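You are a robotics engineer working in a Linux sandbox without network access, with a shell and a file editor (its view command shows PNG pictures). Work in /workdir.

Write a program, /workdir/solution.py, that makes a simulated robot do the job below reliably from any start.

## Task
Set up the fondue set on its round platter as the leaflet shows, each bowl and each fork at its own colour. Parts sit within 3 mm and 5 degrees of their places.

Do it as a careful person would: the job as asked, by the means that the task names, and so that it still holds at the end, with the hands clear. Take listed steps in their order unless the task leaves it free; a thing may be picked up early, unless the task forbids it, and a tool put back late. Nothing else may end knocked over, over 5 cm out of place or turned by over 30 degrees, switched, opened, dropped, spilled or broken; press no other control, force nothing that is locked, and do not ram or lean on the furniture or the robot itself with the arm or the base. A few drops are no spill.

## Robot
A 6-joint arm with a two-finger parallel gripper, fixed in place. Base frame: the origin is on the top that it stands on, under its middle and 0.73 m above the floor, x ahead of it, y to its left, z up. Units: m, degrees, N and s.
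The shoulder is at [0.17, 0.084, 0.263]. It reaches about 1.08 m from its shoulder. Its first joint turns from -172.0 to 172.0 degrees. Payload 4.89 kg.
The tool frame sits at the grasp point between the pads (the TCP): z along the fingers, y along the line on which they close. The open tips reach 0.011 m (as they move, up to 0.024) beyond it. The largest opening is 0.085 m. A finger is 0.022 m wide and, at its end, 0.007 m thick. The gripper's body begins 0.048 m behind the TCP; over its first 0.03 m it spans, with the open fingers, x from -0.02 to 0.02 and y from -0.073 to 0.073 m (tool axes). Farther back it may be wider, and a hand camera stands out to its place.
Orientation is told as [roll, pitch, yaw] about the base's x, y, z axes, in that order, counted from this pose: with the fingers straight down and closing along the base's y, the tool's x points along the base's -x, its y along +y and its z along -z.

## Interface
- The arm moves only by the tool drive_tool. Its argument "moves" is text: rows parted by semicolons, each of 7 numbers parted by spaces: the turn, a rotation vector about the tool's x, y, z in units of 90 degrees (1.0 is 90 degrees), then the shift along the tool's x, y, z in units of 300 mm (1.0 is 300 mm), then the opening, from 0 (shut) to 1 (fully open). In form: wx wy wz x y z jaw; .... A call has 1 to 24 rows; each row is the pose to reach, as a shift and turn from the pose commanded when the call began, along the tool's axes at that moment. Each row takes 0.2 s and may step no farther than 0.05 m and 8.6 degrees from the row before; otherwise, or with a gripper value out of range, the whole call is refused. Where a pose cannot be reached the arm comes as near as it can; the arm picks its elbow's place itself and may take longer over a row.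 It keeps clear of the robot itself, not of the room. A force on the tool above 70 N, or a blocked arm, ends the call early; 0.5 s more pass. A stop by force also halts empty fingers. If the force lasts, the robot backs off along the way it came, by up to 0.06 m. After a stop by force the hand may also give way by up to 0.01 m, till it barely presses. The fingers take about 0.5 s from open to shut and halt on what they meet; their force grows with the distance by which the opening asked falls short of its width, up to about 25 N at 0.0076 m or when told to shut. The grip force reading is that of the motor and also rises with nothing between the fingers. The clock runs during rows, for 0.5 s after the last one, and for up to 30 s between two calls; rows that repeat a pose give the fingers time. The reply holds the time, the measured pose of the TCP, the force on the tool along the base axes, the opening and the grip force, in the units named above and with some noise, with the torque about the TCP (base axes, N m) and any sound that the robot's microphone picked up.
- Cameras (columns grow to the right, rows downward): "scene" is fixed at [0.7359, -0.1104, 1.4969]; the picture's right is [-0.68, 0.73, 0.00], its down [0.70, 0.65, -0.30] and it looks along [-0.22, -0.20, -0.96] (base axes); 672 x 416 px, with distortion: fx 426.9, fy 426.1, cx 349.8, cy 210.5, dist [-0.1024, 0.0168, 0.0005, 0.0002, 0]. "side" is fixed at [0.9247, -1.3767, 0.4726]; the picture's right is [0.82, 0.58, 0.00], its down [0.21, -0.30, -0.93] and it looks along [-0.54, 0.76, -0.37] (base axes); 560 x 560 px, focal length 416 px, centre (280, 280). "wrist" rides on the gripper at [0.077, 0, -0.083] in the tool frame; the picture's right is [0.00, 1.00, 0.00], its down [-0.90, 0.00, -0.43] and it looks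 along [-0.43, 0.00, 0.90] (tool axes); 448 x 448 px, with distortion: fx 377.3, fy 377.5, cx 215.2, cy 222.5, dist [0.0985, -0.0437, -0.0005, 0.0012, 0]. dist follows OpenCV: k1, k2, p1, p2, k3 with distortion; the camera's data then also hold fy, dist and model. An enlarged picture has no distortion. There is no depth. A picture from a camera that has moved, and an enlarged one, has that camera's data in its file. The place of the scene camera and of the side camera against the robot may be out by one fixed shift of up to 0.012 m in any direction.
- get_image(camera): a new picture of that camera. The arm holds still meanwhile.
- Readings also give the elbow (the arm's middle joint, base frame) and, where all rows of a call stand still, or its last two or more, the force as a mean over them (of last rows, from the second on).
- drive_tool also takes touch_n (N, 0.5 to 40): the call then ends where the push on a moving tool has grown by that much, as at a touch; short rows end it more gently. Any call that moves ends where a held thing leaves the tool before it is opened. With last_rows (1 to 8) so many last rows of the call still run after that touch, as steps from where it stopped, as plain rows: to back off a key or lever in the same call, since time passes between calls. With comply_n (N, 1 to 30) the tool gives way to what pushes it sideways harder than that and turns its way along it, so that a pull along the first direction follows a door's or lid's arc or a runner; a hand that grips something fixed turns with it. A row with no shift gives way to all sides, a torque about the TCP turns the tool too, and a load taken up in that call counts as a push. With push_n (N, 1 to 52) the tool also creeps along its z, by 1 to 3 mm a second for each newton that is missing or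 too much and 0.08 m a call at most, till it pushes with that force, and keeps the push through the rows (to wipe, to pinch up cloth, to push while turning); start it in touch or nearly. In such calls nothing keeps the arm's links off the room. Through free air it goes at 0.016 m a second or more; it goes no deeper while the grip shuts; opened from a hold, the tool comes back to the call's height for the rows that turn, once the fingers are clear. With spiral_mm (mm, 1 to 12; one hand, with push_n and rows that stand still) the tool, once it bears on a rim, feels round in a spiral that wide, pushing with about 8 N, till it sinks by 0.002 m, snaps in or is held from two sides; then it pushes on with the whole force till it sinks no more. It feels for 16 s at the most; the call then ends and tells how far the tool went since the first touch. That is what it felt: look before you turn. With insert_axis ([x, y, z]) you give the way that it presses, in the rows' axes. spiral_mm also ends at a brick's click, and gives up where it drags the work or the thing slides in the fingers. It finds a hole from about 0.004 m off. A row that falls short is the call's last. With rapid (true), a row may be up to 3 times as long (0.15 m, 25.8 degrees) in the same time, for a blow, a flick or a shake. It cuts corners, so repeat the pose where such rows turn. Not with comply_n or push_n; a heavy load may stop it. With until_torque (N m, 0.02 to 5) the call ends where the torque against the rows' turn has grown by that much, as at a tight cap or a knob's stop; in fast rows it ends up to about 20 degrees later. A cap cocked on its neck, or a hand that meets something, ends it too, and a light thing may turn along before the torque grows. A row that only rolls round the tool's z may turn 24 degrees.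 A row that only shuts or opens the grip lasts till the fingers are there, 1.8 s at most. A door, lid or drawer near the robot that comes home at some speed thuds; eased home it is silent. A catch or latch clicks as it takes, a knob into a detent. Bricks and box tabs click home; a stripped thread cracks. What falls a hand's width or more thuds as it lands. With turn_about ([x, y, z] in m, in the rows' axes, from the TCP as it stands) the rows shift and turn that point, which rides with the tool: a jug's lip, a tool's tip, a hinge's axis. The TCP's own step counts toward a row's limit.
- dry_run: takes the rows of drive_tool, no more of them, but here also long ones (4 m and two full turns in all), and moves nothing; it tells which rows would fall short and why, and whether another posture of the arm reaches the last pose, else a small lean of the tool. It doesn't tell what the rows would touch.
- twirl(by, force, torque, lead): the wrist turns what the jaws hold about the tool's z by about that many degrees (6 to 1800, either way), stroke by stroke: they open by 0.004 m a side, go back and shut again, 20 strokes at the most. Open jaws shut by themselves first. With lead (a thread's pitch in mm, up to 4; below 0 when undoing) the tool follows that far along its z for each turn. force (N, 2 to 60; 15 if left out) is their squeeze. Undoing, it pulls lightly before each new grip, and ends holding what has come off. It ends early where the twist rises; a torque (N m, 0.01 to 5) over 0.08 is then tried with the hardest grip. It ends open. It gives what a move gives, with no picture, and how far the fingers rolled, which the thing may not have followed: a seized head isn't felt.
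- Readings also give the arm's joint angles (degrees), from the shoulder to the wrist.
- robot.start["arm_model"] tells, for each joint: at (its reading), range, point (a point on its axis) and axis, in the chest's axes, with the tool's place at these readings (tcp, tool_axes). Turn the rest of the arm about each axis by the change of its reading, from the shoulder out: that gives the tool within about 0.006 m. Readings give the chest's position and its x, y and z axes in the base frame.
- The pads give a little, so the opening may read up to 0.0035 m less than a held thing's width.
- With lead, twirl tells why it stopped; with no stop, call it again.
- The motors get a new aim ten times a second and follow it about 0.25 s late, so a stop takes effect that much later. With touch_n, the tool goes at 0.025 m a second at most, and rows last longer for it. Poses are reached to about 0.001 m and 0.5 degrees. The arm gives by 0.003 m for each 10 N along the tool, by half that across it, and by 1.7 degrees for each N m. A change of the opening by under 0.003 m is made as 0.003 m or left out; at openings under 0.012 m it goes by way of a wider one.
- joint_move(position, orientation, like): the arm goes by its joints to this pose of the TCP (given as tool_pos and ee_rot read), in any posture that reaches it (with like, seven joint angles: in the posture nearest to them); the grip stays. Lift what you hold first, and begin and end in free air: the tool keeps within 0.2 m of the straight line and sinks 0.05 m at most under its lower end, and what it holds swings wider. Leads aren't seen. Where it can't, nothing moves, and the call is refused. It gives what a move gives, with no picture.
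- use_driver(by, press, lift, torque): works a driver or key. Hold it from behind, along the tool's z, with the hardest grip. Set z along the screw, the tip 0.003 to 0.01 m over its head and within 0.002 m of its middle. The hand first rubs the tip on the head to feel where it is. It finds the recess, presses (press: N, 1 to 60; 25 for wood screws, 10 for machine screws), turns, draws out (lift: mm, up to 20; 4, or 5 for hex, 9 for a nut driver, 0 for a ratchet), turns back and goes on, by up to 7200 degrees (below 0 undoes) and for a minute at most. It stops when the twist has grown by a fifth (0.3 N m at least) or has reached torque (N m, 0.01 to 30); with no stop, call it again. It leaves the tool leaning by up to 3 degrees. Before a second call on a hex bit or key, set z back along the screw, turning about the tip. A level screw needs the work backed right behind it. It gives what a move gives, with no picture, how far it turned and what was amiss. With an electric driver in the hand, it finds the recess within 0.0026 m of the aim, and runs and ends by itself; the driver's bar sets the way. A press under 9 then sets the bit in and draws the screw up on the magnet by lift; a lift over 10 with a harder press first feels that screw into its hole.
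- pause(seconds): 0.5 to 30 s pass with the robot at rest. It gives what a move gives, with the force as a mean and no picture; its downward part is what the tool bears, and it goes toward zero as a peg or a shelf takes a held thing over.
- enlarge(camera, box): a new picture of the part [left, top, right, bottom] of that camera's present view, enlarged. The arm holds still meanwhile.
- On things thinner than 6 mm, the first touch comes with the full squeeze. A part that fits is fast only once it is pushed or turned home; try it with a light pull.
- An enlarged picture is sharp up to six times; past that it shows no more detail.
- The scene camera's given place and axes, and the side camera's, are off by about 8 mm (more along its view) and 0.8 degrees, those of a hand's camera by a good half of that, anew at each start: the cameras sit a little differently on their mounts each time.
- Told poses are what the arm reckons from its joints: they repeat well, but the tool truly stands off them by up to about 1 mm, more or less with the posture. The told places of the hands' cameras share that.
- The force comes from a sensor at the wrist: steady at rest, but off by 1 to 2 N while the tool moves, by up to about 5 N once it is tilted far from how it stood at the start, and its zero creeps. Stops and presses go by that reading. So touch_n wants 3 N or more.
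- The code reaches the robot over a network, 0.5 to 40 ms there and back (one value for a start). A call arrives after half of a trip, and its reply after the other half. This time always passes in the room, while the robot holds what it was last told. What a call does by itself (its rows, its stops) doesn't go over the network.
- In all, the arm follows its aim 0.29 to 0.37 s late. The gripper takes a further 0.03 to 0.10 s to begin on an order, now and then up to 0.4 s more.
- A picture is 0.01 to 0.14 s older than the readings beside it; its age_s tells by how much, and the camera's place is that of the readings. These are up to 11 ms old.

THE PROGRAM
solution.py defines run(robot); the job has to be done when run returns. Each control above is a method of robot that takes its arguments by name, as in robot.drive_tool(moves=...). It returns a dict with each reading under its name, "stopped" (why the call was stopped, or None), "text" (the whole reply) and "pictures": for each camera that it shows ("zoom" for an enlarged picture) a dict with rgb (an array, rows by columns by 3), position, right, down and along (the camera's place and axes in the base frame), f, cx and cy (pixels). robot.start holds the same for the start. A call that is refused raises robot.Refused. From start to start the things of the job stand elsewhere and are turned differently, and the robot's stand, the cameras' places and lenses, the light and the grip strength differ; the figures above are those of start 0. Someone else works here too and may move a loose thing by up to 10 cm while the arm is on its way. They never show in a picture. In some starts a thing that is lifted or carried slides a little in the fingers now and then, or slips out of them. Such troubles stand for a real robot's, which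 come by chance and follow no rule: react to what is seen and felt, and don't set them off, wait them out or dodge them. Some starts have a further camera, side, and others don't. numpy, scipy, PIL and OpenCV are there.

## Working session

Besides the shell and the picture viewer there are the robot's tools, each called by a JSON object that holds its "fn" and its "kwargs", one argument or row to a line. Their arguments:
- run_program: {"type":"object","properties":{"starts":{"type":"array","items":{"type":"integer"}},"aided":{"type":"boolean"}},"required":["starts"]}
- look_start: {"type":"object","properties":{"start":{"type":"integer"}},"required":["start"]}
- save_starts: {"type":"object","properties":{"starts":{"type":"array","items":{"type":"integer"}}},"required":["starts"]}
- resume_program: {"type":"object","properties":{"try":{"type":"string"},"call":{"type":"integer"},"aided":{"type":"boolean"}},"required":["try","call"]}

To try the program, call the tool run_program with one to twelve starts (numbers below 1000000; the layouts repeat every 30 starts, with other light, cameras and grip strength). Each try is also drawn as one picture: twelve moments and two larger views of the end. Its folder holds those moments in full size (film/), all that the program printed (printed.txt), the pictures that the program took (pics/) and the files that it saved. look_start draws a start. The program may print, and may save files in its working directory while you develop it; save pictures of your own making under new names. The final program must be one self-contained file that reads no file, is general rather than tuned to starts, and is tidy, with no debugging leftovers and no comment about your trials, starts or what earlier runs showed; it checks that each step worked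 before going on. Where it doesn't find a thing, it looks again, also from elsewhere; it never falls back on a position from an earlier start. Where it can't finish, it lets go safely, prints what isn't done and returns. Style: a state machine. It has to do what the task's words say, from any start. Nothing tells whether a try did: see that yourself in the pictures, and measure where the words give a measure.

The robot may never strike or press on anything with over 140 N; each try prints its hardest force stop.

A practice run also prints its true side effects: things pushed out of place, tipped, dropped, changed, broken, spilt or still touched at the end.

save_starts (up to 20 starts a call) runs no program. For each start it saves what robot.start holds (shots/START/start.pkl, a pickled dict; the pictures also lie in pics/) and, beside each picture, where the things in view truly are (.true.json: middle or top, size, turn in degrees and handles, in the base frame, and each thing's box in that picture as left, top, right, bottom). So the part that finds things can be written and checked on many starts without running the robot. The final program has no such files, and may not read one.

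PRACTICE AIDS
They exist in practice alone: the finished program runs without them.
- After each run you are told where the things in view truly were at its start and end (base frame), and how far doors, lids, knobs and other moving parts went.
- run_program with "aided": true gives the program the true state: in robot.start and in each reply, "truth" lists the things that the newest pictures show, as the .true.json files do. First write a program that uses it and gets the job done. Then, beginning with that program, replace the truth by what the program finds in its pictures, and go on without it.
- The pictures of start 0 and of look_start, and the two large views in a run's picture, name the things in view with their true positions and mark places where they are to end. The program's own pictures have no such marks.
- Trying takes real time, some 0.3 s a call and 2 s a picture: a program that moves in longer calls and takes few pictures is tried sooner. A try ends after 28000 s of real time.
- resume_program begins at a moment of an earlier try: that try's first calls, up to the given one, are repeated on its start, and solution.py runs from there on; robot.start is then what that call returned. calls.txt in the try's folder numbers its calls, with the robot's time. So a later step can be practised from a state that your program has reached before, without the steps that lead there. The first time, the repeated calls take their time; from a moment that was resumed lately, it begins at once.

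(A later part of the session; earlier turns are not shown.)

```bash
cd /workdir; cat src/g_scene.py
```

```text
# ------------------------------------------------------------------ what is known of the table

SURE, LIKELY = 0.52, 0.40


def levelled(kind, pose):
    """The upright pose that has its top where the given one has."""
    return spun(yaw_of(pose), top_of(kind, pose) - HEIGHT[kind] * UP)


def slid(pose, tool, x, z, roll, pitch):
    """A held part's pose after a shift along and a turn about the tool's axes."""
    return tool @ frame((x, 0, z), rotation([roll, pitch, 0])) @ inverse(tool) @ pose


def swung(pose, pivot, end, place):
    """A fork's pose after a swing about one point of its axis that brings another, its end, toward a place."""
    turn = rotation(swing(apply(pose, end) - apply(pose, pivot), place - apply(pose, pivot)))
    return frame(apply(pose, pivot), turn @ pose[:3, :3]) @ frame(-pivot)


def is_glossy(kind, pose, views):
    """Whether the inside shows sharp glints, as a glazed bowl does and the burner's wadding does not."""
    top, glints = top_of(kind, pose), []
    inside = np.vstack([circle(r, int(r / 0.0004) + 1, top - 0.004 * UP) for r in np.arange(0, 0.019, 0.002)])
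    for view in views:
        pixels, seen = view.sight(inside)
        if seen.mean() > 0.8:
            grey, scale = view.rgb.astype(np.float32).mean(2), view.scale(top)
            fine, coarse = (cv2.GaussianBlur(grey, (0, 0), size * scale) for size in (0.0007, 0.002))
            detail = view.sample(fine - coarse, pixels[seen])
            glints.append(detail.max() / (np.median(abs(detail)) + 1e-6))
    return bool(glints) and np.mean(glints) > 10


class Scene:
    """The things on the table, and how they are found and followed in pictures."""

    def __init__(self):
        self.platter, self.rack = Thing("platter"), Thing("rack")
        self.steps = [[Thing("burner")], [Thing("top")], [Thing("bowl", colour) for colour in SEAT_ANGLE],
                      [Thing("stand")], [Thing("pot")], [Thing("ring")],
                      [Thing("fork", colour) for colour in TUBE_ANGLE]]
        self.parts = [part for step in self.steps for part in step]
        self.things = [self.platter, self.rack, *self.parts]
        self.leaflet = np.zeros((0, 4))

    def of_kind(self, *kinds):
        return [part for part in self.parts if part.kind in kinds]

    def known(self, *skip):
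        return [thing for thing in self.things if thing.pose is not None and thing not in skip]

    def space(self, *skip):
        return Space(np.vstack([self.leaflet] + [thing.balls() for thing in self.known(*skip)]))

    def others(self, thing):
        return [(other.kind, other.pose) for other in self.known(thing)]

    def goal(self, part):
        return self.platter.pose @ part.place_on_platter()

    def slots(self):
        return [self.rack.pose @ spun(90, (0, slot, TRAY_TOP)) for slot in SLOTS]

    def shape(self, thing):
        if thing is not self.platter:
            return SHAPES[thing.kind]
        return platter_shape(tuple(bowl.colour for bowl in self.of_kind("bowl") if not bowl.placed),
                             not self.parts[0].placed)

    def tray_margin(self, point):
        """How far within the tray's edges the point lies."""
        x, y, _ = apply(inverse(self.rack.pose), point)
        return min(x - TRAY[0], TRAY[1] - x, y - TRAY[2], TRAY[3] - y)

    def is_over_platter(self, point):
        return self.platter.pose is not None and norm((point - self.platter.position)[:2]) < 0.14

    def level_under(self, point):
        """The height of what bears a part there; off the platter and tray, between the table's and a mat's."""
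        if self.is_over_platter(point):
            return PLATTER_TOP
        return TRAY_TOP if self.tray_margin(point) > 0 else 0.003

    def borne_by(self, thing):
        if thing is self.platter:
            return [part for part in self.parts if part.placed]
        if thing is self.rack and thing.pose is not None:
            return [part for part in self.known(thing, self.platter) if self.tray_margin(part.position) > 0.008]
        return []

    def put(self, thing, pose):
        """Notes a thing's pose; what it bears goes along with it."""
        for part in self.borne_by(thing):
            part.pose = pose @ inverse(thing.pose) @ part.pose
        thing.pose, thing.in_doubt, thing.looks = pose, False, 0

    def rate(self, thing, pose, views):
        """How well the pictures bear the pose out (0 to 1), and how much of the thing they show."""
        shape, others = self.shape(thing), self.others(thing)
        clear, share = match(shape, pose, views, others)
        return clear * min(1.0, 0.4 + colour_share(shape, thing.colour, pose, views, others)), share

    def examine(self, thing, guess, views, reach, any_yaw=False):
        """The thing's pose near the guess: upright, unless leaning clearly suits the pictures better."""
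        kind, shape, others = thing.kind, self.shape(thing), self.others(thing)

        def fitted(pose, spread, reach):
            return fit(shape, pose, views, spread, reach, others, frame(top_of(kind, pose)))

        def fitted_leaning(pose):
            return fitted(fitted(pose, lean, 0.005), lean, 0.0025)

        def clearness(pose):
            return match(shape, pose, views, others)[0]

        def evidence(pose):
            clear, share = match(shape, pose, views, others)
            return (clear - 0.35) * share

        def with_best_yaw(pose, spread):
            yaws = range(0, SYMMETRY[kind], 3) if any_yaw else range(-14, 15, 2) if kind == "pot" else ()
            return fitted(max((pose @ spun(yaw) for yaw in yaws), key=evidence), spread, 0.0025) if yaws else pose

        if kind in ("platter", "rack", "leaflet"):
            flat = spun(yaw_of(guess), guess[:3, 3] * [1, 1, 0])
            return fitted(flat, [reach / 2, reach / 2, 3e-4, 0.02, 0.02, 300 * reach], reach)
        if kind == "fork":
            middle, cap = 0.05 * UP, FORK_LENGTH * UP
            places = sweep(SHAPES["cap"], thing.colour, [guess], views, 0.012 + reach, 0.001)[:3]
            poses = [guess] + [swung(guess, middle, cap, apply(place, cap)) for place in places]
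            return max((fit(shape, pose, views, [0.0015, 0.0015, 0.001, 1, 1, 0.01], 0.0025, others, pose @ frame(cap))
                        for pose in poses), key=lambda pose: self.rate(thing, pose, views)[0])
        is_near = max(view.scale(guess[:3, 3]) for view in views) > 1300
        depth = 0.004 if is_near or kind in LARGE else 0.001
        level, lean = [reach, reach, depth, 0.1, 0.1, 3], [0.004, 0.004, depth, 8, 8, 3]
        pose = with_best_yaw(fitted(levelled(kind, guess), level, reach), level)
        if self.tray_margin(pose[:3, 3]) > 0.03 and clearness(pose) > 0.55:
            return pose
        leaning = fitted_leaning(guess if tilt_of(guess) > 2 else pose)
        if kind in LARGE and tilt_of(guess) > 2:
            as_before = fitted(guess, [0.002, 0.002, 0.001, 1, 1, 1], 0.0025)
            if clearness(as_before) > max(clearness(pose), clearness(leaning)) - 0.03 and not any_yaw:
                return as_before
        if is_near and kind not in LARGE and 0.4 < clearness(leaning) < 0.72:
            middle = frame(HEIGHT[kind] / 2 * UP)
            tips = (middle @ frame(axes=rotation(polar(16, way))) @ inverse(middle) for way in (0, 90, 180, 270))
            leaning = max(leaning, *(fitted_leaning(pose @ tip) for tip in tips), key=clearness)
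        if tilt_of(leaning) > 2:
            leaning = with_best_yaw(leaning, lean)
        gain = 0.025 if kind in LARGE or (is_near and kind != "burner") else 0.09
        return leaning if tilt_of(leaning) > 2 and clearness(leaning) > clearness(pose) + gain else pose

    def is_bare_seat(self, point, views):
        """Whether one of the platter's seats lies under the point, with nothing in it."""
        seats = [self.platter.pose @ frame(polar(SEAT_CIRCLE, angle)) for angle in SEAT_ANGLE.values()]
        return any(norm((seat[:3, 3] - point)[:2]) < 0.025 and match(SHAPES["seat"], seat, views)[0] > 0.7
                   for seat in seats)

    def is_possible(self, thing, pose, views):
        """Whether the thing can be there: not sunk into what bears it, nor mistaken for something else."""
        middle = middle_of(thing.kind, pose)
        on_platter = thing in self.parts and self.is_over_platter(middle)
        if min(pose[2, 3], top_of(thing.kind, pose)[2]) < PLATTER_TOP * on_platter - 0.007:
            return False
        if on_platter and thing.kind in ("bowl", "burner") and tilt_of(pose) > 8 and self.is_bare_seat(middle, views):
            return False
        return all(norm(middle - other.middle) > 0.012 for other in self.known(thing)
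                   if not other.in_doubt and {other.kind, thing.kind} != {"stand", "top"})

    def shows(self, thing, share):
        return share > (0.06 if thing is self.platter else 0.2)

    def is_in_sight(self, thing, views):
        return self.shows(thing, 0.8 * self.rate(thing, thing.pose, views)[1])

    def follow(self, thing, views, reaches=(0.0035, 0.008)):
        """Tells whether the pictures show the thing near where it was, and notes its pose."""
        for reach in reaches:
            pose = self.examine(thing, thing.pose, views, reach)
            rating, share = self.rate(thing, pose, views)
            if rating > LIKELY and self.shows(thing, share) and self.is_possible(thing, pose, views):
                self.put(thing, pose)
                return True
        return False

    def sightings(self, thing, views, centre, span):
        """Places around the centre where the pictures show the thing, as (rating, pose), best first."""
        turn = dict(platter=6, rack=4, pot=12, stand=30, ring=20, top=15).get(thing.kind, 360)
        level = 0.0 if thing.kind in ("platter", "rack") else self.level_under(centre)
        guesses = [spun(yaw, (*centre[:2], level)) for yaw in range(0, SYMMETRY[thing.kind] or 360, turn)]
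        tried, found = [], []
        for guess in sweep(self.shape(thing), thing.colour, guesses, views, span, 0.004):
            if len(tried) < 7 and all(norm(guess - other) > 0.012 for other in tried) and (
                    sum(norm(guess[:3, 3] - other[:3, 3]) < 0.03 for other in tried) < 3):
                tried.append(guess)
                if thing in self.parts:
                    guess = shifted(guess, (self.level_under(guess[:3, 3]) - level) * UP)
                pose = self.examine(thing, guess, views, 0.008, any_yaw=True)
                rating, share = self.rate(thing, pose, views)
                if share > (0.8 if thing.kind == "pot" else 0.3) and self.is_possible(thing, pose, views):
                    found.append((rating, pose))
        return sorted(found, key=lambda entry: -entry[0])

    def search(self, thing, views, centre, span, needed=SURE):
        """Tells whether the pictures show the thing around the centre, and notes its pose."""
        for rating, pose in self.sightings(thing, views, centre, span):
            is_pale = thing.name in ("burner", "white bowl")
            if rating > needed and not (is_pale and is_glossy(thing.kind, pose, views) != (thing.kind == "bowl")):
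                self.put(thing, pose)
                return True
        return False

    def search_rack(self, views):
        """Tells by their caps which fork stands in which slot."""
        forks, shape = self.of_kind("fork"), SHAPES["fork"]
        table = []
        for slot in self.slots():
            poses = [slot @ frame(axes=rotation([lean, 0, 0])) for lean in np.arange(-3, 3.1, 1)]
            pose = max(poses, key=lambda pose: match(shape, pose, views)[0])
            table.append((pose, [colour_share(shape, fork.colour, pose, views) for fork in forks]))
        for slot, index in zip(*linear_sum_assignment([shares for _, shares in table], maximize=True)):
            self.put(forks[index], table[slot][0])

    def search_leaflet(self, views):
        """Looks for the leaflet, which faces the platter from somewhere; tells whether it was plain to see."""
        leaflet, best = Thing("leaflet"), SURE
        guesses = [spun(yaw, self.platter.position - polar(0.22, yaw)) for yaw in range(0, 360, 3)]
        for guess in sweep(SHAPES["leaflet"], None, guesses, views, 0.2, 0.008)[:30]:
            leaflet.pose = self.examine(leaflet, guess, views, 0.012)
            rating = self.rate(leaflet, leaflet.pose, views)[0]
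            if rating > best:
                best, self.leaflet = rating, leaflet.balls()
        return best > 0.7

    def free_spots(self, part, views):
        """Places on the bare table around the platter that are out of the tray's way, the nearest first."""
        space, spots = self.space(part), []
        for distance, bearing in itertools.product((0.2, 0.23, 0.26, 0.3), range(0, 360, 6)):
            spot = self.platter.position + polar(distance, bearing)
            if abs(apply(inverse(self.rack.pose), spot)[1]) < TRAY[3] + EXTENT[part.kind] or (
                    load_distance(SOLIDS[part.kind], space.points - spot) - space.radii).min() < 0.022:
                continue
            around = np.vstack([circle(EXTENT[part.kind], 24, spot), spot])
            bare = [view.sample(view.colour("table"), pixels).mean() / 255
                    for view in views for pixels, seen in [view.sight(around)] if seen.all()]
            if bare and np.median(bare) > 0.9:
                spots.append(spot)
        return [spun(yaw_of(part.pose), spot) for spot in sorted(spots, key=lambda spot: norm(spot - part.position))]

    def calibrate(self, camera, views):
        """Fits the camera's place on its mount to views of the platter, and its colours to the white seat."""
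        self.platter.pose = fit(self.shape(self.platter), self.platter.pose, views, [0.01, 0.01, 1e-4, 0.01, 0.01, 2],
                                0.012, camera=camera)
        seat = apply(self.platter.pose, circle(0.012, 12, polar(SEAT_CIRCLE, SEAT_ANGLE["white"], 0.024)))
        whites = np.vstack([view.sample(view.rgb, view.project(seat))[view.sight(seat)[1]] for view in views])
        whites = sorted(whites[whites.min(1) > 0.7 * whites.max(1)].tolist(), key=sum)
        if len(whites) >= 12:
            white = np.median(whites[:len(whites) // 3], 0)
            camera.balance = white.mean() / white
            for view in views:
                view.maps.clear()

    def in_hand(self, part, view):
        """The held part's pose near the one expected, and how well the picture bears it out."""
        shape, tool, others = SHAPES[part.kind], view.tool, self.others(part)

        def clearest(poses):
            return max(poses, key=lambda pose: match(shape, pose, [view])[0])

        if part.kind == "pot":
            rolled = (slid(part.pose, tool, 0, 0, roll, 0) for roll in range(-9, 10, 3))
            found = [clearest(fit(shape, pose, [view], [0.002, 0.002, 0.002, 2, 2, 1.5], 0.0035, (), tool)
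                              for pose in rolled)]
        else:
            found = [part.pose] + [fit(shape, part.pose, [view], spread, reach, others, tool) for spread, reach in (
                ([0.001, 0.001, 0.001, 0.5, 1, 0.7], 0.0025), ([0.004, 0.002, 0.005, 2, 6, 3], 0.008))]
        if part.kind == "stand":
            found[1] = clearest(fit(shape, part.pose @ spun(yaw), [view], [0.001, 0.001, 0.003, 0.5, 1, 0.7], 0.0025,
                                    others, tool) for yaw in (0, -2, 2, -4, 4, -6, 6))
        ratings = [self.rate(part, pose, [view])[0] - doubt for pose, doubt in zip(found, (0, 0.02, 0.09))]
        return found[np.argmax(ratings)], max(ratings)

    def fork_in_hand(self, fork, view, tip):
        """The same for a fork: its handle tells how deep it sits, a close-up of its tip how it has swung."""
        handle, tines, held = SHAPES["handle"], SHAPES["tines"], 0.22 * UP
        found = [fit(handle, fork.pose @ frame(-depth * UP), [view], [0.001, 0.001, 0.002, 0.01, 1, 0.01], 0.0025, (),
                     view.tool) for depth in (0, 0.004, 0.008, 0.012)]
        pose = found[np.argmax(np.array([match(handle, pose, [view])[0] for pose in found]) + [0.15, 0, 0, 0])]
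        flat = pose @ spun(azimuth(pose[:3, :3].T @ view.tool[:3, 1]))
        places = sweep(tines, None, [flat @ spun(yaw) for yaw in range(-30, 31, 15)], [tip], 0.018, 0.0004)[:4]
        found = [fit(SHAPES["fork"], swung(frame(pose[:3, 3], place[:3, :3]), held, 0 * UP, place[:3, 3]), [view, tip],
                     [0.0005, 0.0005, 0.0005, 0.3, 0.3, 8], 0.0012, (), view.tool) for place in places]
        return max(((pose, match(tines, pose, [tip])[0]) for pose in found), key=lambda entry: entry[1])

    def search_hand(self, part, view):
        """The pose of a held part that has slid farther in the fingers."""
        shape = SHAPES[part.kind]
        if part.kind == "fork":
            poses = (slid(part.pose, view.tool, 0, 0, 0, pitch) for pitch in np.arange(-20, 20, 0.25))
            return max(poses, key=lambda pose: match(shape, pose, [view])[0])
        if part.kind in ("stand", "pot"):
            slides = itertools.product((0,), (0, 0.008), range(-30, 31, 10), range(-16, 17, 8))
        else:
            slides = itertools.product((-0.006, 0, 0.006), (0, 0.006, 0.012), (0,), range(-24, 25, 8))
        poses = (fit(shape, slid(part.pose, view.tool, *slide), [view], [0.003, 0.001, 0.003, 2, 4, 3], 0.005, (),
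                     view.tool) for slide in slides)
        return max(poses, key=lambda pose: self.rate(part, pose, [view])[0])
```

```bash
cd /workdir; cat src/d_grasp.py src/b_parts.py; diff tmp/src_033/h_task.py src/h_task.py; diff tmp/src_033/d_grasp.py src/d_grasp.py
```

```text
# ------------------------------------------------------------------ choosing how to hold a part

# Width between the pads, opening on the way in, and the lowest level the finger tips may reach.
GRIPS = dict(burner=(0.058, 0.070, 0.011), top=(0.031, 0.046, 0.0115), bowl=(0.058, 0.070, 0.013),
             stand=(0.014, 0.034, 0.062), pot=(0.0065, 0.026, 0.060), ring=(0.055, 0.072, 0.0165),
             fork=(0.012, 0.025, 0.198))
APPROACH = 0.06


def grips_for(kind):
    """Tool poses in the part's frame that hold it, with a cost for being unsteady or hard to watch."""
    width, _, floor = GRIPS[kind]
    pitches = dict(fork=(8, 15), ring=(15, 25, 35, 45, 52)).get(kind, (15, 25, 35, 45))
    yaws = dict(fork=(90, 270), ring=range(0, 360, 6)).get(kind, range(0, 360, 15))
    for pitch in (0, *pitches, *np.negative(pitches)):
        lean = np.radians(pitch)
        height = floor + finger_reach(width) * np.cos(lean) + 0.011 * abs(np.sin(lean))
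        cost = abs(pitch) / 45 + max(-pitch, 0) / 20
        for yaw in yaws:
            if kind not in ("stand", "pot"):
                yield hand_pose(height * UP, yaw, pitch), cost
            elif kind == "stand" or abs(wrap(yaw)) > 40:
                for side in (90, -90):
                    hides_handle = kind == "pot" and not 0 < wrap(yaw) * side / 90 < 65
                    rim = LEG_CIRCLE if kind == "stand" else 0.061
                    yield hand_pose(polar(rim, yaw, height), yaw + side, pitch), cost + hides_handle


def backed_off(pose, distance):
    return shifted(pose, -distance * pose[:3, 2])


def room_to_work(space, pose, opening, rise):
    """Room for going in to the pose, opening or shutting there, and lifting."""
    poses = [pose, backed_off(pose, 0.02), backed_off(pose, APPROACH), shifted(pose, rise / 2 * UP),
             shifted(pose, rise * UP)]
    return space.room(poses, opening, give_up=0.0)


def choose_release(space, kind, in_hand, goal, present):
    """Of the turns that leave the goal the same, the one with good room and little turning: score and turn."""
    best = (-np.inf, None)
    present_yaw = lean_and_yaw(present)[1]
    for turn in range(0, 360, SYMMETRY[kind] or 15):
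        pose = goal @ spun(turn) @ inverse(in_hand)
        room = room_to_work(space, pose, GRIPS[kind][1], 0.07)
        askew = kind == "fork" and turn % 90 != 0
        score = min(room, 0.012) / 0.003 - abs(lean_and_yaw(pose)[1] - present_yaw) / 240 - askew
        if room > 0 and score > best[0]:
            best = (score, turn)
    return best


def choose_grip(space, thing, goal, present):
    """The grip that leaves the most room both where the part is and where it is to go: score and grip."""
    present_yaw = lean_and_yaw(present)[1]
    ranked = []
    for grip, cost in grips_for(thing.kind):
        pose = thing.pose @ grip
        room = room_to_work(space, pose, GRIPS[thing.kind][1], 0.07)
        if room > 0:
            cost += abs(lean_and_yaw(pose)[1] - present_yaw) / 480
            cost += 0.8 * sum(norm(pose[:3, :3] - axes) < 0.3 for axes in thing.failed_grips)
            ranked.append((min(room, 0.012) / 0.003 - cost, grip))
    best, best_score = None, -np.inf
    for score, grip in sorted(ranked, key=lambda entry: -entry[0])[:80]:
        if score + 4 <= best_score + 0.15:
            break
        score += choose_release(space, thing.kind, inverse(grip), goal, thing.pose @ grip)[0]
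        if score > best_score:
            best, best_score = grip, score
    return best_score, best


def choose_regrip(space, poses, turn, present):
    """The grip on a fork, turned about the fork by so much, that leaves the most room in all of its poses."""
    def score(entry):
        grip, cost = entry
        room = min(room_to_work(space, pose @ grip, GRIPS["fork"][1], 0.004) for pose in poses)
        return min(room, 0.012) / 0.003 - cost - abs(lean_and_yaw(poses[0] @ grip)[1] - lean_and_yaw(present)[1]) / 480

    return max(((spun(turn) @ grip, cost) for grip, cost in grips_for("fork")), key=score)[0]


# ------------------------------------------------------------------ the set, as the leaflet shows it

SEAT_ANGLE = dict(red=90, purple=150, white=210, blue=270, yellow=30, green=330)
TUBE_ANGLE = dict(red=60, purple=120, white=180, blue=240, yellow=0, green=300)
LEG_ANGLES = (0, 120, 240)
SEAT_CIRCLE, TUBE_CIRCLE, LEG_CIRCLE = 0.1077, 0.1257, 0.059
PLATTER_TOP, TUBE_TOP = 0.022, 0.082
RACK_TOP, TRAY_TOP, FORK_LENGTH = 0.068, 0.008, 0.230
SLOTS = np.linspace(-0.1, 0.1, 6)
TRAY = (-0.035, 0.234, -0.154, 0.154)
LARGE = ("stand", "pot", "ring")


def on_leaflet(aside, up):
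    """A point of the leaflet, a board that slopes back from its foot."""
    return np.array([-up / 2, aside, up * np.sqrt(0.75)])


def upright(radius, bottom, top, at=(0, 0, 0)):
    return np.array(at) + bottom * UP, np.array(at) + top * UP, radius


# Rough solids for keeping clear: cylinders given by both ends and the radius.
SOLIDS = dict(
    burner=[upright(0.029, 0, 0.030)],
    top=[upright(0.030, 0, 0.009), upright(0.016, 0.009, 0.023)],
    bowl=[upright(0.029, 0, 0.036)],
    stand=[upright(0.066, 0.078, 0.088)] + [upright(0.004, 0, 0.08, polar(LEG_CIRCLE, a)) for a in LEG_ANGLES],
    pot=[upright(0.070, 0, 0.068), upright(0.064, 0.068, 0.085),
         (polar(0.07, 0, 0.0565), polar(0.16, 0, 0.0565), 0.012)],
    ring=[upright(0.064, 0, 0.014), upright(0.028, 0.014, 0.028)],
    fork=[upright(0.004, 0, 0.14), upright(0.0065, 0.14, FORK_LENGTH)],
    platter=[upright(0.145, 0.015, 0.024)]
    + [upright(0.0075, 0.02, TUBE_TOP, polar(TUBE_CIRCLE, a)) for a in TUBE_ANGLE.values()],
    rack=[(np.array([x, -0.124, z]), np.array([x, 0.124, z]), 0.009) for x in (-0.009, 0.009)
          for z in (0.02, 0.04, 0.06)],
    leaflet=[(on_leaflet(-0.215, up), on_leaflet(0.215, up), 0.006) for up in np.linspace(0, 0.3, 11)]
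    + [upright(0.006, 0, on_leaflet(aside, up)[2], on_leaflet(aside, up) * [1, 1, 0])
       for aside in (-0.21, 0.21) for up in np.linspace(0.05, 0.3, 6)],
)
# Smallest turn about its axis that leaves a part looking the same (0: any turn does).
SYMMETRY = dict(burner=0, top=45, bowl=0, stand=120, pot=360, ring=60, fork=0, platter=360, rack=360, leaflet=360)
HEIGHT = dict(burner=0.030, top=0.023, bowl=0.036, stand=0.088, pot=0.085, ring=0.028, fork=FORK_LENGTH,
              platter=PLATTER_TOP, rack=RACK_TOP, leaflet=0.0)


def outline(solids):
    """Balls (x, y, z, radius) that trace the surface of a set of cylinders."""
    balls = []
    for start, end, radius in solids:
        count, inset = int(norm(end - start) / 0.014) + 2, 0.6 * radius * unit(end - start)
        if radius <= 0.012:
            balls += [[*level, radius] for level in np.linspace(start + inset, end - inset, count)]
            continue
        levels = np.linspace(start, end, count)
        rings = [(level, radius) for level in levels] + [(end, r) for r in np.arange(0.01, radius - 0.01, 0.025)]
        for level, r in rings:
            balls += [[*point, 0.001] for point in circle(r, int(r / 0.0022) + 6, level)]
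    return np.array(balls)


OUTLINES = {kind: outline(solids) for kind, solids in SOLIDS.items()}
EXTENT = {kind: norm(balls[:, :3], axis=1).max() + 0.012 for kind, balls in OUTLINES.items()}


def top_of(kind, pose):
    return apply(pose, HEIGHT[kind] * UP)


def middle_of(kind, pose):
    return apply(pose, HEIGHT[kind] / 2 * UP)


class Thing:
    """A loose thing and where it was last seen."""

    def __init__(self, kind, colour=None):
        self.kind, self.colour = kind, colour
        self.name = f"{colour} {kind}" if colour else kind
        self.pose = None
        self.placed = False
        self.in_doubt = True
        self.looks = self.tries = 0
        self.failed_grips = []

    @property
    def position(self):
        return self.pose[:3, 3]

    @property
    def middle(self):
        return middle_of(self.kind, self.pose)

    @property
    def top(self):
        return top_of(self.kind, self.pose)

    def balls(self):
        balls = OUTLINES[self.kind]
        return np.c_[apply(self.pose, balls[:, :3]), balls[:, 3]]

    def place_on_platter(self):
        """The thing's goal in the platter's frame."""
        if self.kind == "bowl":
            return frame(polar(SEAT_CIRCLE, SEAT_ANGLE[self.colour], PLATTER_TOP))
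        if self.kind == "fork":
            return frame(polar(TUBE_CIRCLE, TUBE_ANGLE[self.colour], PLATTER_TOP))
        height = dict(burner=0.0, top=0.0235, stand=0.0, pot=0.0805, ring=0.159)[self.kind]
        return spun(SEAT_ANGLE["green"] if self.kind == "pot" else 0, (PLATTER_TOP + height) * UP)
141,142c141,142
< AT_WALL = frame((0, 0.004, 0))
< MOST_TRIES, MOST_STRAIGHTENINGS, MOST_SETBACKS = 7, 5, 40
---
> AT_WALL = frame((0, 0.0036, 0))
> MOST_TRIES, MOST_STRAIGHTENINGS, MOST_SETBACKS = 7, 12, 40
204c204
<             strict, loose = [0.0048, 0.005, 2.5, 1], [0.011, 0.005, 4.5, 1]
---
>             strict, loose = [0.0042, 0.005, 2.5, 1], [0.011, 0.005, 4.5, 1]
357,359c357,358
<         """Settles on a fork that leaves no room for a finger beside it, and on a grip across the rack."""
<         scene = self.scene
<         leaning = [(part, slot) for part in parts for slot in scene.slots()
---
>         """Settles on a fork that leans in the rack and so leaves no room for a finger beside it."""
>         leaning = [(part, slot) for part in parts for slot in self.scene.slots()
361,368c360,364
<         if not leaning:
<             return False
<         self.part, self.spot = max(leaning, key=lambda entry: tilt_of(entry[0].pose) - entry[0].tries)
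<         self.part.tries += 1
<         self.turn = yaw_of(self.part.pose) - yaw_of(self.spot)
<         grips = (spun(yaw - self.turn) @ next(grips_for("fork"))[0] for yaw in (90, -90))
<         self.grip = max(grips, key=lambda grip: scene.space(self.part).arm_room(self.part.pose @ grip))
<         return True
---
>         if leaning:
>             self.part, self.spot = max(leaning, key=lambda entry: tilt_of(entry[0].pose) - entry[0].tries)
>             self.turn = yaw_of(self.part.pose) - yaw_of(self.spot)
>             self.part.tries += 1
>         return bool(leaning)
597c593,594
<         if part.kind == "fork" and self.straightenings < MOST_STRAIGHTENINGS and not self.sits_well(part, 0):
---
>         may_straighten = part.kind == "fork" and self.straightenings < MOST_STRAIGHTENINGS
>         if may_straighten and not self.sits_well(part, self.straightenings / 100):
605,606c602,603
<         """Takes a fork that leans in its tube or slot by the cap and stands it up again."""
<         arm, pose = self.arm, self.part.pose @ self.grip
---
>         """Takes a leaning fork by the cap, in the rack across the row, and stands it up again."""
>         arm, part = self.arm, self.part
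608c605,607
<         self.travel(backed_off(pose, APPROACH))
---
>         across = 0 if self.spot is None else 90 - self.turn
>         self.grip = choose_regrip(self.scene.space(part), [part.pose, self.set_pose], across, arm.aim)
>         self.travel(backed_off(part.pose @ self.grip, APPROACH))
610,611c609,610
<         if arm.feel(pose, 5, 0.005):
<             raise Setback(f"the fingers met something on their way to the {self.part.name}")
---
>         if arm.feel(part.pose @ self.grip, 5, 0.005):
>             raise Setback(f"the fingers met something on their way to the {part.name}")
74a75,84
> 
> 
> def choose_regrip(space, poses, turn, present):
>     """The grip on a fork, turned about the fork by so much, that leaves the most room in all of its poses."""
>     def score(entry):
>         grip, cost = entry
>         room = min(room_to_work(space, pose @ grip, GRIPS["fork"][1], 0.004) for pose in poses)
>         return min(room, 0.012) / 0.003 - cost - abs(lean_and_yaw(poses[0] @ grip)[1] - lean_and_yaw(present)[1]) / 480
> 
>     return max(((spun(turn) @ grip, cost) for grip, cost in grips_for("fork")), key=score)[0]
```

```bash
cd /workdir; cat tmp/ser.py; python3 tmp/ser.py runs/036_start1* 2>&1 | cut -c1-260 | head -120
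```

```text
exec(open('dev/data.py').read())
import os
for name in sys.argv[1:]:
    states=pickle.load(open(f'runs/{name}/states.pkl','rb')); last=None
    for a,b in zip(states,states[1:]):
        if a[1]!='CHECK': continue
        d0,d=pickle.loads(a[2]),pickle.loads(b[2])
        if not d['part'].endswith('fork'): continue
        f0=[t for t in d0['things'] if t['name']==d['part']][0]; f=[t for t in d['things'] if t['name']==d['part']][0]
        P0,P=d0['things'][0]['pose'],d['things'][0]['pose']; g=P@frame(polar(TUBE_CIRCLE,TUBE_ANGLE[f['colour']],PLATTER_TOP))
        c=f0['pose'][:3,:3].T@(top_of('fork',f['pose'])-top_of('fork',g))*1e3
        if last!=d['part']: print('\n',name[-3:],d['part'],'yaw %.0f'%(yaw_of(f0['pose'])),end=': ')
        last=d['part']; print('%.1f/%.1f'%(c[1],c[0]),end=' ')
Traceback (most recent call last):
  File "/workdir/tmp/ser.py", line 4, in <module>
    states=pickle.load(open(f'runs/{name}/states.pkl','rb')); last=None
                       ~~~~^^^^^^^^^^^^^^^^^^^^^^^^^^^^^^^^
FileNotFoundError: [Errno 2] No such file or directory: 'runs/runs/036_start146/states.pkl'
```

```bash
cd /workdir; cat src/c_arm.py | sed -n 150,256p; cat dev/trace.py
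```

```text
    low, middle = min(start[2, 3], end[2, 3]), (start[:3, 3] + end[:3, 3]) / 2
    for z in low + np.array([0.015, 0.035, 0.07, 0.12, 0.18, 0.25, 0.32]):
        above_start, above_end = at_height(start, z), at_height(end, z)
        yield [above_start, above_end]
        halfway = between(above_start, above_end, 0.01)
        for out in (0.07, 0.15):
            yield [above_start, shifted(halfway[len(halfway) // 2], [out, 0, 0]), above_end]
    random = np.random.default_rng(0)
    for _ in range(120):
        z = low + random.uniform(0.02, 0.32)
        via = [*(middle[:2] + random.normal([0.06, 0], 0.1)), z]
        yield [at_height(start, z * random.integers(2)), frame(via, start[:3, :3]),
               frame(via, end[:3, :3]), at_height(end, z * random.integers(2))]


def find_way(space, start, end, gap, load=None):
    """Corners of a short way between two poses, or None. Only near its ends may it be tight."""
    ends = [(pose[:3, 3], max(space.room([pose], gap, load), -0.03)) for pose in (start, end)]
    if ends[1][1] < 0:
        return None
    for wanted in (0.014, 0.004):
        for vias in detours(start, end):
            corners = [start]
            for pose in vias + [end]:
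                if not np.allclose(pose, corners[-1], atol=1e-4):
                    corners.append(pose)
            if all(max(space.room([pose], gap, load), -0.03)
                   >= min(wanted, *(room - 0.002 + 15 * wanted * norm(pose[:3, 3] - at) for at, room in ends))
                   for pose in along_way(corners, 0.015, 5.0)):
                return corners[1:]
    return None


# ------------------------------------------------------------------ driving the arm

class Setback(Exception):
    """A step did not go as planned."""


class Arm:
    """Drives the tool by absolute poses and keeps track of the pose last commanded."""

    def __init__(self, robot):
        self.robot = robot
        self.read(robot.start)
        self.aim = self.pose
        self.opening = min(self.gap, FULL_OPENING)

    def read(self, reply):
        axes = Rotation.from_euler("xyz", reply["ee_rot"], degrees=True).as_matrix() @ FINGERS_DOWN
        self.pose = frame(reply["tool_pos"], axes)
        self.gap = reply["finger_gap"]

    def correct_aim(self):
        """Stops by touch leave the commanded pose a little unsure; the reading at rest helps to restore it."""
        self.aim = shifted(self.aim, 0.3 * (self.pose - self.aim)[:3, 3])

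    def send(self, poses, **options):
        steps = [inverse(self.aim) @ pose for pose in poses]
        rows = [[*rotation_vector(step[:3, :3]) / 90, *step[:3, 3] / 0.3, self.opening / FULL_OPENING]
                for step in steps]
        reply = self.robot.drive_tool(moves=";".join(" ".join(f"{value:.5f}" for value in row) for row in rows),
                                      **options)
        self.read(reply)
        return reply

    def step_back(self, passed):
        """Goes back from the limit of the arm's reach to the last pose that it passed before."""
        nearest = np.argmin([norm(pose - self.pose) for pose in passed])
        self.aim, back = self.pose, passed[max(nearest - 1, 0)]
        self.send(between(self.aim, back)[:22] + [back])

    def drive(self, poses, **options):
        """Runs through the poses, one to a row; tells whether a touch ended it early."""
        while poses:
            back = self.aim[:3, :3].T
            batch = list(itertools.takewhile(lambda pose: np.trace(back @ pose[:3, :3]) > -0.9, poses[:24]))
            poses = poses[len(batch):]
            reply = self.send(batch, **options)
            stopped, fell_short = reply["stopped"], "out of reach" in reply["text"]
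            if stopped and "row's line" in stopped:
                line = batch[-1][:3, 3] - self.aim[:3, 3]
                done = (self.pose[:3, 3] - self.aim[:3, 3]) @ line / (line @ line + 1e-12)
                self.aim = shifted(self.aim, done * line)
                return True
            if fell_short:
                self.step_back([self.aim, *batch])
            if stopped or fell_short or norm(batch[-1][:3, 3] - self.pose[:3, 3]) > 0.015:
                self.aim = self.pose
                raise Setback(stopped or "the arm fell short")
            self.aim = batch[-1]
        return False

    def move(self, *corners, step=0.045, turn=8.0, rest=2, **options):
        poses = along_way([self.aim, *corners], step, turn) or [self.aim]
        return self.drive(poses + poses[-1:] * rest, **options)

    def shift(self, shift, step=0.02):
        self.move(shifted(self.aim, shift), step=step)

    def feel(self, pose, force=3.0, step=0.003):
        """Creeps toward the pose; tells whether it met something on the way."""
        return self.move(pose, step=step, rest=0, touch_n=force)

    def set_opening(self, opening):
        self.opening = float(np.clip(opening, 0, FULL_OPENING))
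        self.drive([self.aim] * 3)


# ---- development tracing (not part of the final program)
import pickle,time,builtins,traceback
_f=open('trace.txt','w')
def print(*a): builtins.print(*a,file=_f,flush=True)
np.set_printoptions(suppress=True,linewidth=200)
NAMES={'burner':'spirit burner','top':'burner top','stand':'iron pot stand','pot':'fondue pot','ring':'splash ring','platter':'fondue platter'}
TH=dict(burner=.03,top=.023,bowl=.036,stand=.088,pot=.085,ring=.028,fork=.23,platter=.082)
def tname(t): return NAMES.get(t.kind) or (f'{t.colour} sauce bowl' if t.kind=='bowl' else f'{t.colour} fondue fork')
class Spy:
    def __init__(s,r): s.r=r; s.start=r.start; s.Refused=r.Refused; s.log=[]; s.truth={}; s.tag=''; s.n=0; s.job=None; s.t=0; s.states=[]
    def __getattr__(s,n):
        def f(**k):
            rep=getattr(s.r,n)(**k); s.n+=1; s.t=rep.get('time_s',s.t)
            for t in rep.get('truth',[]): s.truth[t['name']]=t
            if rep.get('pictures'): s.log.append((f'{s.n}_{s.tag}',dict(rep,tool=s.job.arm.pose,gap=s.job.arm.gap)))
            if rep['stopped'] and 'as much as was asked' not in rep['stopped']: print('   STOP',s.n,rep['stopped'][:100],rep.get('force'),rep.get('tool_pos'),rep.get('finger_gap'))
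            for k in rep:
                if 'heard' in k or 'leant' in k or 'out of reach' in k: print('   NOTE',s.n,k,str(rep[k])[:100])
            return rep
        return f
def terr(r,t):
    q=r.truth.get(tname(t))
    if q is None or t.pose is None: return ''
    sym=SYMMETRY[t.kind]
    return f"[vs truth {((apply(t.pose,[.048*(t.kind=='pot'),0,TH[t.kind]/2])-q['centre'])*1000).round(1)} y{wrap(yaw_of(t.pose)-q['yaw'],sym) if sym else 0:.1f} t{q['tilt']}]"
def snapshot(job):
    d={k:v for k,v in job.__dict__.items() if k not in('step','robot','arm','scene','camera','part','rack_views','platter_views','part_views')}
    return pickle.dumps(dict(job=d,things=[dict(t.__dict__) for t in job.scene.things],leaflet=job.scene.leaflet,camera=dict(job.camera.__dict__),part=job.part and job.part.name,aim=job.arm.aim,opening=job.arm.opening,nviews=(len(job.rack_views),len(job.platter_views))))
def restore(job,blob):
    d=pickle.loads(blob); job.__dict__.update(d['job']); job.scene.leaflet=d['leaflet']; job.camera.__dict__.update(d['camera']); job.arm.aim=d['aim']; job.arm.opening=d['opening']
    for t,q in zip(job.scene.things,d['things']):
        t.__dict__.update(q)
        if t.name==d['part']: job.part=t
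    v=job.picture(); job.rack_views=[v]*d['nviews'][0]; job.platter_views=[v]*d['nviews'][1]
RESUME=None
def run(robot):
    r=Spy(robot); job=r.job=Job(r); step=job.step
    def traced(state):
        r.tag=(job.part.name+'_' if job.part else '')+state.name; n0=r.n; c0=time.process_time(); r.states.append((r.n,state.name,snapshot(job)))
        nxt=step(state); p=job.part; s=''
        if p is not None and p.pose is not None and state.name not in('SURVEY',):
            s=f"{p.name} {(p.position*1000).round(1)} t{tilt_of(p.pose):.1f} gap {job.arm.gap*1000:.1f} {terr(r,p)}"
            if state.name in('LOWER','CHECK') and job.spot is None: s+=f" err {(job.errors(p)*[1000,1000,1,1]).round(1)} placed {p.placed}"
            if state.name in('APPROACH','CARRY'): l,y=lean_and_yaw(job.arm.aim); s+=f" lean {l[:2].round()} yaw {y:.0f}"
        if state.name in('SURVEY','CALIBRATE'): s='doubt: '+', '.join(t.name for t in job.scene.things if t.in_doubt)
        if state.name=='CALIBRATE': s+=f" cam {(job.camera.error[:3]*1000).round(1)} {np.degrees(job.camera.error[3:]).round(2)} leaflet {len(job.scene.leaflet)} {terr(r,job.scene.platter)}"
        if 'RACK' in state.name and job.scene.rack.pose is not None: s=f"rack {(job.scene.rack.position*1000).round()} yaw {yaw_of(job.scene.rack.pose):.1f} pulled {job.pulled:.3f}"
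        print(f"{n0:4d} {state.name:9s} cpu{time.process_time()-c0:4.1f} {s}")
        return nxt
    job.step=traced
    try:
        if RESUME:
            r.n=RESUME[0]; restore(job,RESUME[2]); state=State[RESUME[1]]
            while state is not State.DONE and r.n<RESUME[0]+RESUME[3]: state=job.step(state)
        else: job.run()
    except Exception: print(traceback.format_exc()); builtins.print(traceback.format_exc()[-600:])
    finally:
        pickle.dump(r.log,open('log.pkl','wb')); pickle.dump(r.states,open('states.pkl','wb'))
        builtins.print('undone:',[p.name for p in job.scene.parts if not p.placed],'setbacks',job.setbacks,'calls',r.n,'t',r.t)
```

```bash
cd /workdir; python3 tmp/ser.py $(cd runs; ls -d 036_start1*) 2>&1 | cut -c1-260 | head -120
```

```text
 146 white fork yaw 88: 3.2/-0.7 
 146 red fork yaw -92: 3.3/0.1 
 146 purple fork yaw -92: 3.2/-0.1 
 146 green fork yaw -92: 4.2/-0.6 4.2/1.0 3.9/0.2 
 146 blue fork yaw -92: 3.4/-0.3 
 146 yellow fork yaw -92: 3.5/-0.2 
 147 red fork yaw 90: 1.5/2.2 
 147 purple fork yaw -90: -16.9/0.0 3.3/0.0 
 147 green fork yaw -90: 3.5/-0.1 
 147 white fork yaw -90: -16.7/0.7 4.4/0.2 3.2/0.6 
 147 yellow fork yaw -90: 4.3/0.3 4.1/1.1 4.0/1.3 
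 147 blue fork yaw -90: 3.6/0.1 
 147 green fork yaw 90: -17.0/-0.2 6.1/-1.1 3.2/-0.9 
 148 blue fork yaw 92: 2.9/0.1 
 148 yellow fork yaw -88: 4.3/0.6 -16.0/0.3 4.2/-0.1 
 148 red fork yaw -88: 0.1/0.5 
 148 white fork yaw -87: 3.4/-0.2 
 148 green fork yaw -87: -15.8/0.4 4.4/-0.4 3.5/-2.8 -15.6/0.1 5.5/-2.9 8.2/4.4 14.0/3.1 14.0/3.4 10.7/-5.1 15.4/1.8 8.1/5.0 2.0/-3.4 
 148 purple fork yaw -87: 3.5/0.2 
 148 red fork yaw 93: 3.7/-0.1 
 149 white fork yaw 90: -17.5/-0.2 7.7/1.0 8.3/0.5 8.2/1.0 7.7/1.2 5.4/2.7 13.7/1.3 6.3/3.6 5.2/2.8 15.0/0.9 12.5/2.8 13.4/1.6 14.1/1.2 3.6/-1.2 
 149 purple fork yaw -90: 17.2/0.4 -16.3/0.4 10.4/0.1 4.3/1.0 3.9/0.9 
 149 red fork yaw -90: 4.4/-0.5 8.5/2.7 17.3/-0.0 4.6/-1.5 10.3/-0.2 17.1/0.0 -16.5/-0.1 10.1/-2.8 9.5/2.1 9.3/2.1 -16.5/0.1 14.3/-1.6 14.0/-2.0 
 149 green fork yaw -89: 3.9/0.1 
 149 red fork yaw -90: 3.3/-0.3 
 149 blue fork yaw -89: -15.2/0.1 4.6/0.7 -15.1/0.4 8.5/-1.9 9.3/-1.1 16.5/-0.8 9.9/4.7 10.8/0.8 10.5/6.8 7.1/-5.5 14.0/-3.3 16.3/-0.5 7.5/-4.9 
 149 yellow fork yaw -90: 4.0/-0.2 
 150 purple fork yaw 90: 3.4/-1.0 
 150 green fork yaw -90: -16.8/-0.3 3.8/-0.1 
 150 red fork yaw -90: 2.9/-0.3 
 150 yellow fork yaw -90: 3.7/0.2 
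 150 white fork yaw -90: 3.2/-0.3 
 150 blue fork yaw -90: 4.6/-0.8 16.6/-0.1 4.4/-0.3 3.8/-0.4 
 151 red fork yaw 91: 3.7/-0.4 
 151 yellow fork yaw -89: 4.0/0.0 
 151 blue fork yaw -89: 4.3/-0.1 4.0/-0.0 
 151 white fork yaw -89: 4.0/-0.4 
 151 green fork yaw -89: 3.4/0.2 
 151 purple fork yaw -90: 3.5/0.3 
 152 yellow fork yaw 87: 2.7/-0.4 
 152 blue fork yaw -94: 2.1/0.1 
 152 purple fork yaw -94: 4.2/-1.6 4.0/0.1 
 152 green fork yaw -93: -15.9/0.8 -15.9/1.0 4.4/1.0 3.6/0.0 
 152 white fork yaw -94: 9.7/0.1 3.4/-0.1 
 152 red fork yaw -94: 3.5/0.3 
 153 green fork yaw 91: -16.7/-0.1 17.0/-0.2 -16.7/-0.5 4.5/0.9 16.8/-0.3 2.6/2.2 
 153 yellow fork yaw -89: 10.6/-1.4 4.2/-0.2 
 153 red fork yaw -89: 8.7/1.6 16.8/0.7 1.4/-0.4 
 153 purple fork yaw -89: 3.4/0.1 
 153 white fork yaw -89: 2.6/0.4 
 153 blue fork yaw -89: -17.0/0.6 16.0/1.1 4.4/-0.1 11.2/1.3 5.3/-0.5 8.3/1.2 9.9/3.6 -16.6/-0.0 14.1/2.1 10.8/4.8 9.2/2.0 8.7/2.5 14.5/2.3 10.8/-4.2 10.3/0.5 13.8/1.9 9.4/0.4 4.9/-0.6 10.8/0.2 8.0/-1.5 4.8/0.1 4.9/0.3 8.6/1.5 9.5/-2.0 9.0/0.2 6.6/-0.2 
 154 yellow fork yaw 88: -17.2/-0.6 4.4/0.4 16.6/-0.4 2.3/0.1 
 154 white fork yaw -92: 3.5/0.2 
 154 blue fork yaw -92: 5.4/0.6 17.2/0.5 3.9/-0.1 
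 154 purple fork yaw -92: 3.2/1.1 
 154 red fork yaw -92: 2.1/-2.6 
 154 green fork yaw -92: 3.3/0.2 
 155 purple fork yaw 86: 3.0/-0.7 
 155 green fork yaw -94: 4.4/-0.5 3.6/-0.6 
 155 red fork yaw -94: 3.2/0.2 
 155 white fork yaw 86: 2.4/-0.7 
 155 yellow fork yaw -94: 3.0/-0.0 
 155 blue fork yaw -94: 3.4/0.2 
 156 green fork yaw 91: 2.9/-0.2 
 156 white fork yaw -89: 3.3/0.3 
 156 blue fork yaw -89: 0.4/0.2 
 156 yellow fork yaw -89: 4.8/0.6 9.1/-1.5 2.9/-0.2 
 156 purple fork yaw -89: 3.4/1.1 
 156 red fork yaw -89: 4.2/-0.6 4.3/-3.1 16.8/0.0 3.5/-0.1 
 157 red fork yaw 88: 3.4/-0.3 
 157 yellow fork yaw -92: 3.0/0.2 
 157 white fork yaw -92: 3.4/-0.3 
 157 blue fork yaw -92: 3.7/-0.0 
 157 green fork yaw -92: 3.4/0.8 
 157 purple fork yaw -92: 3.3/0.6 
```

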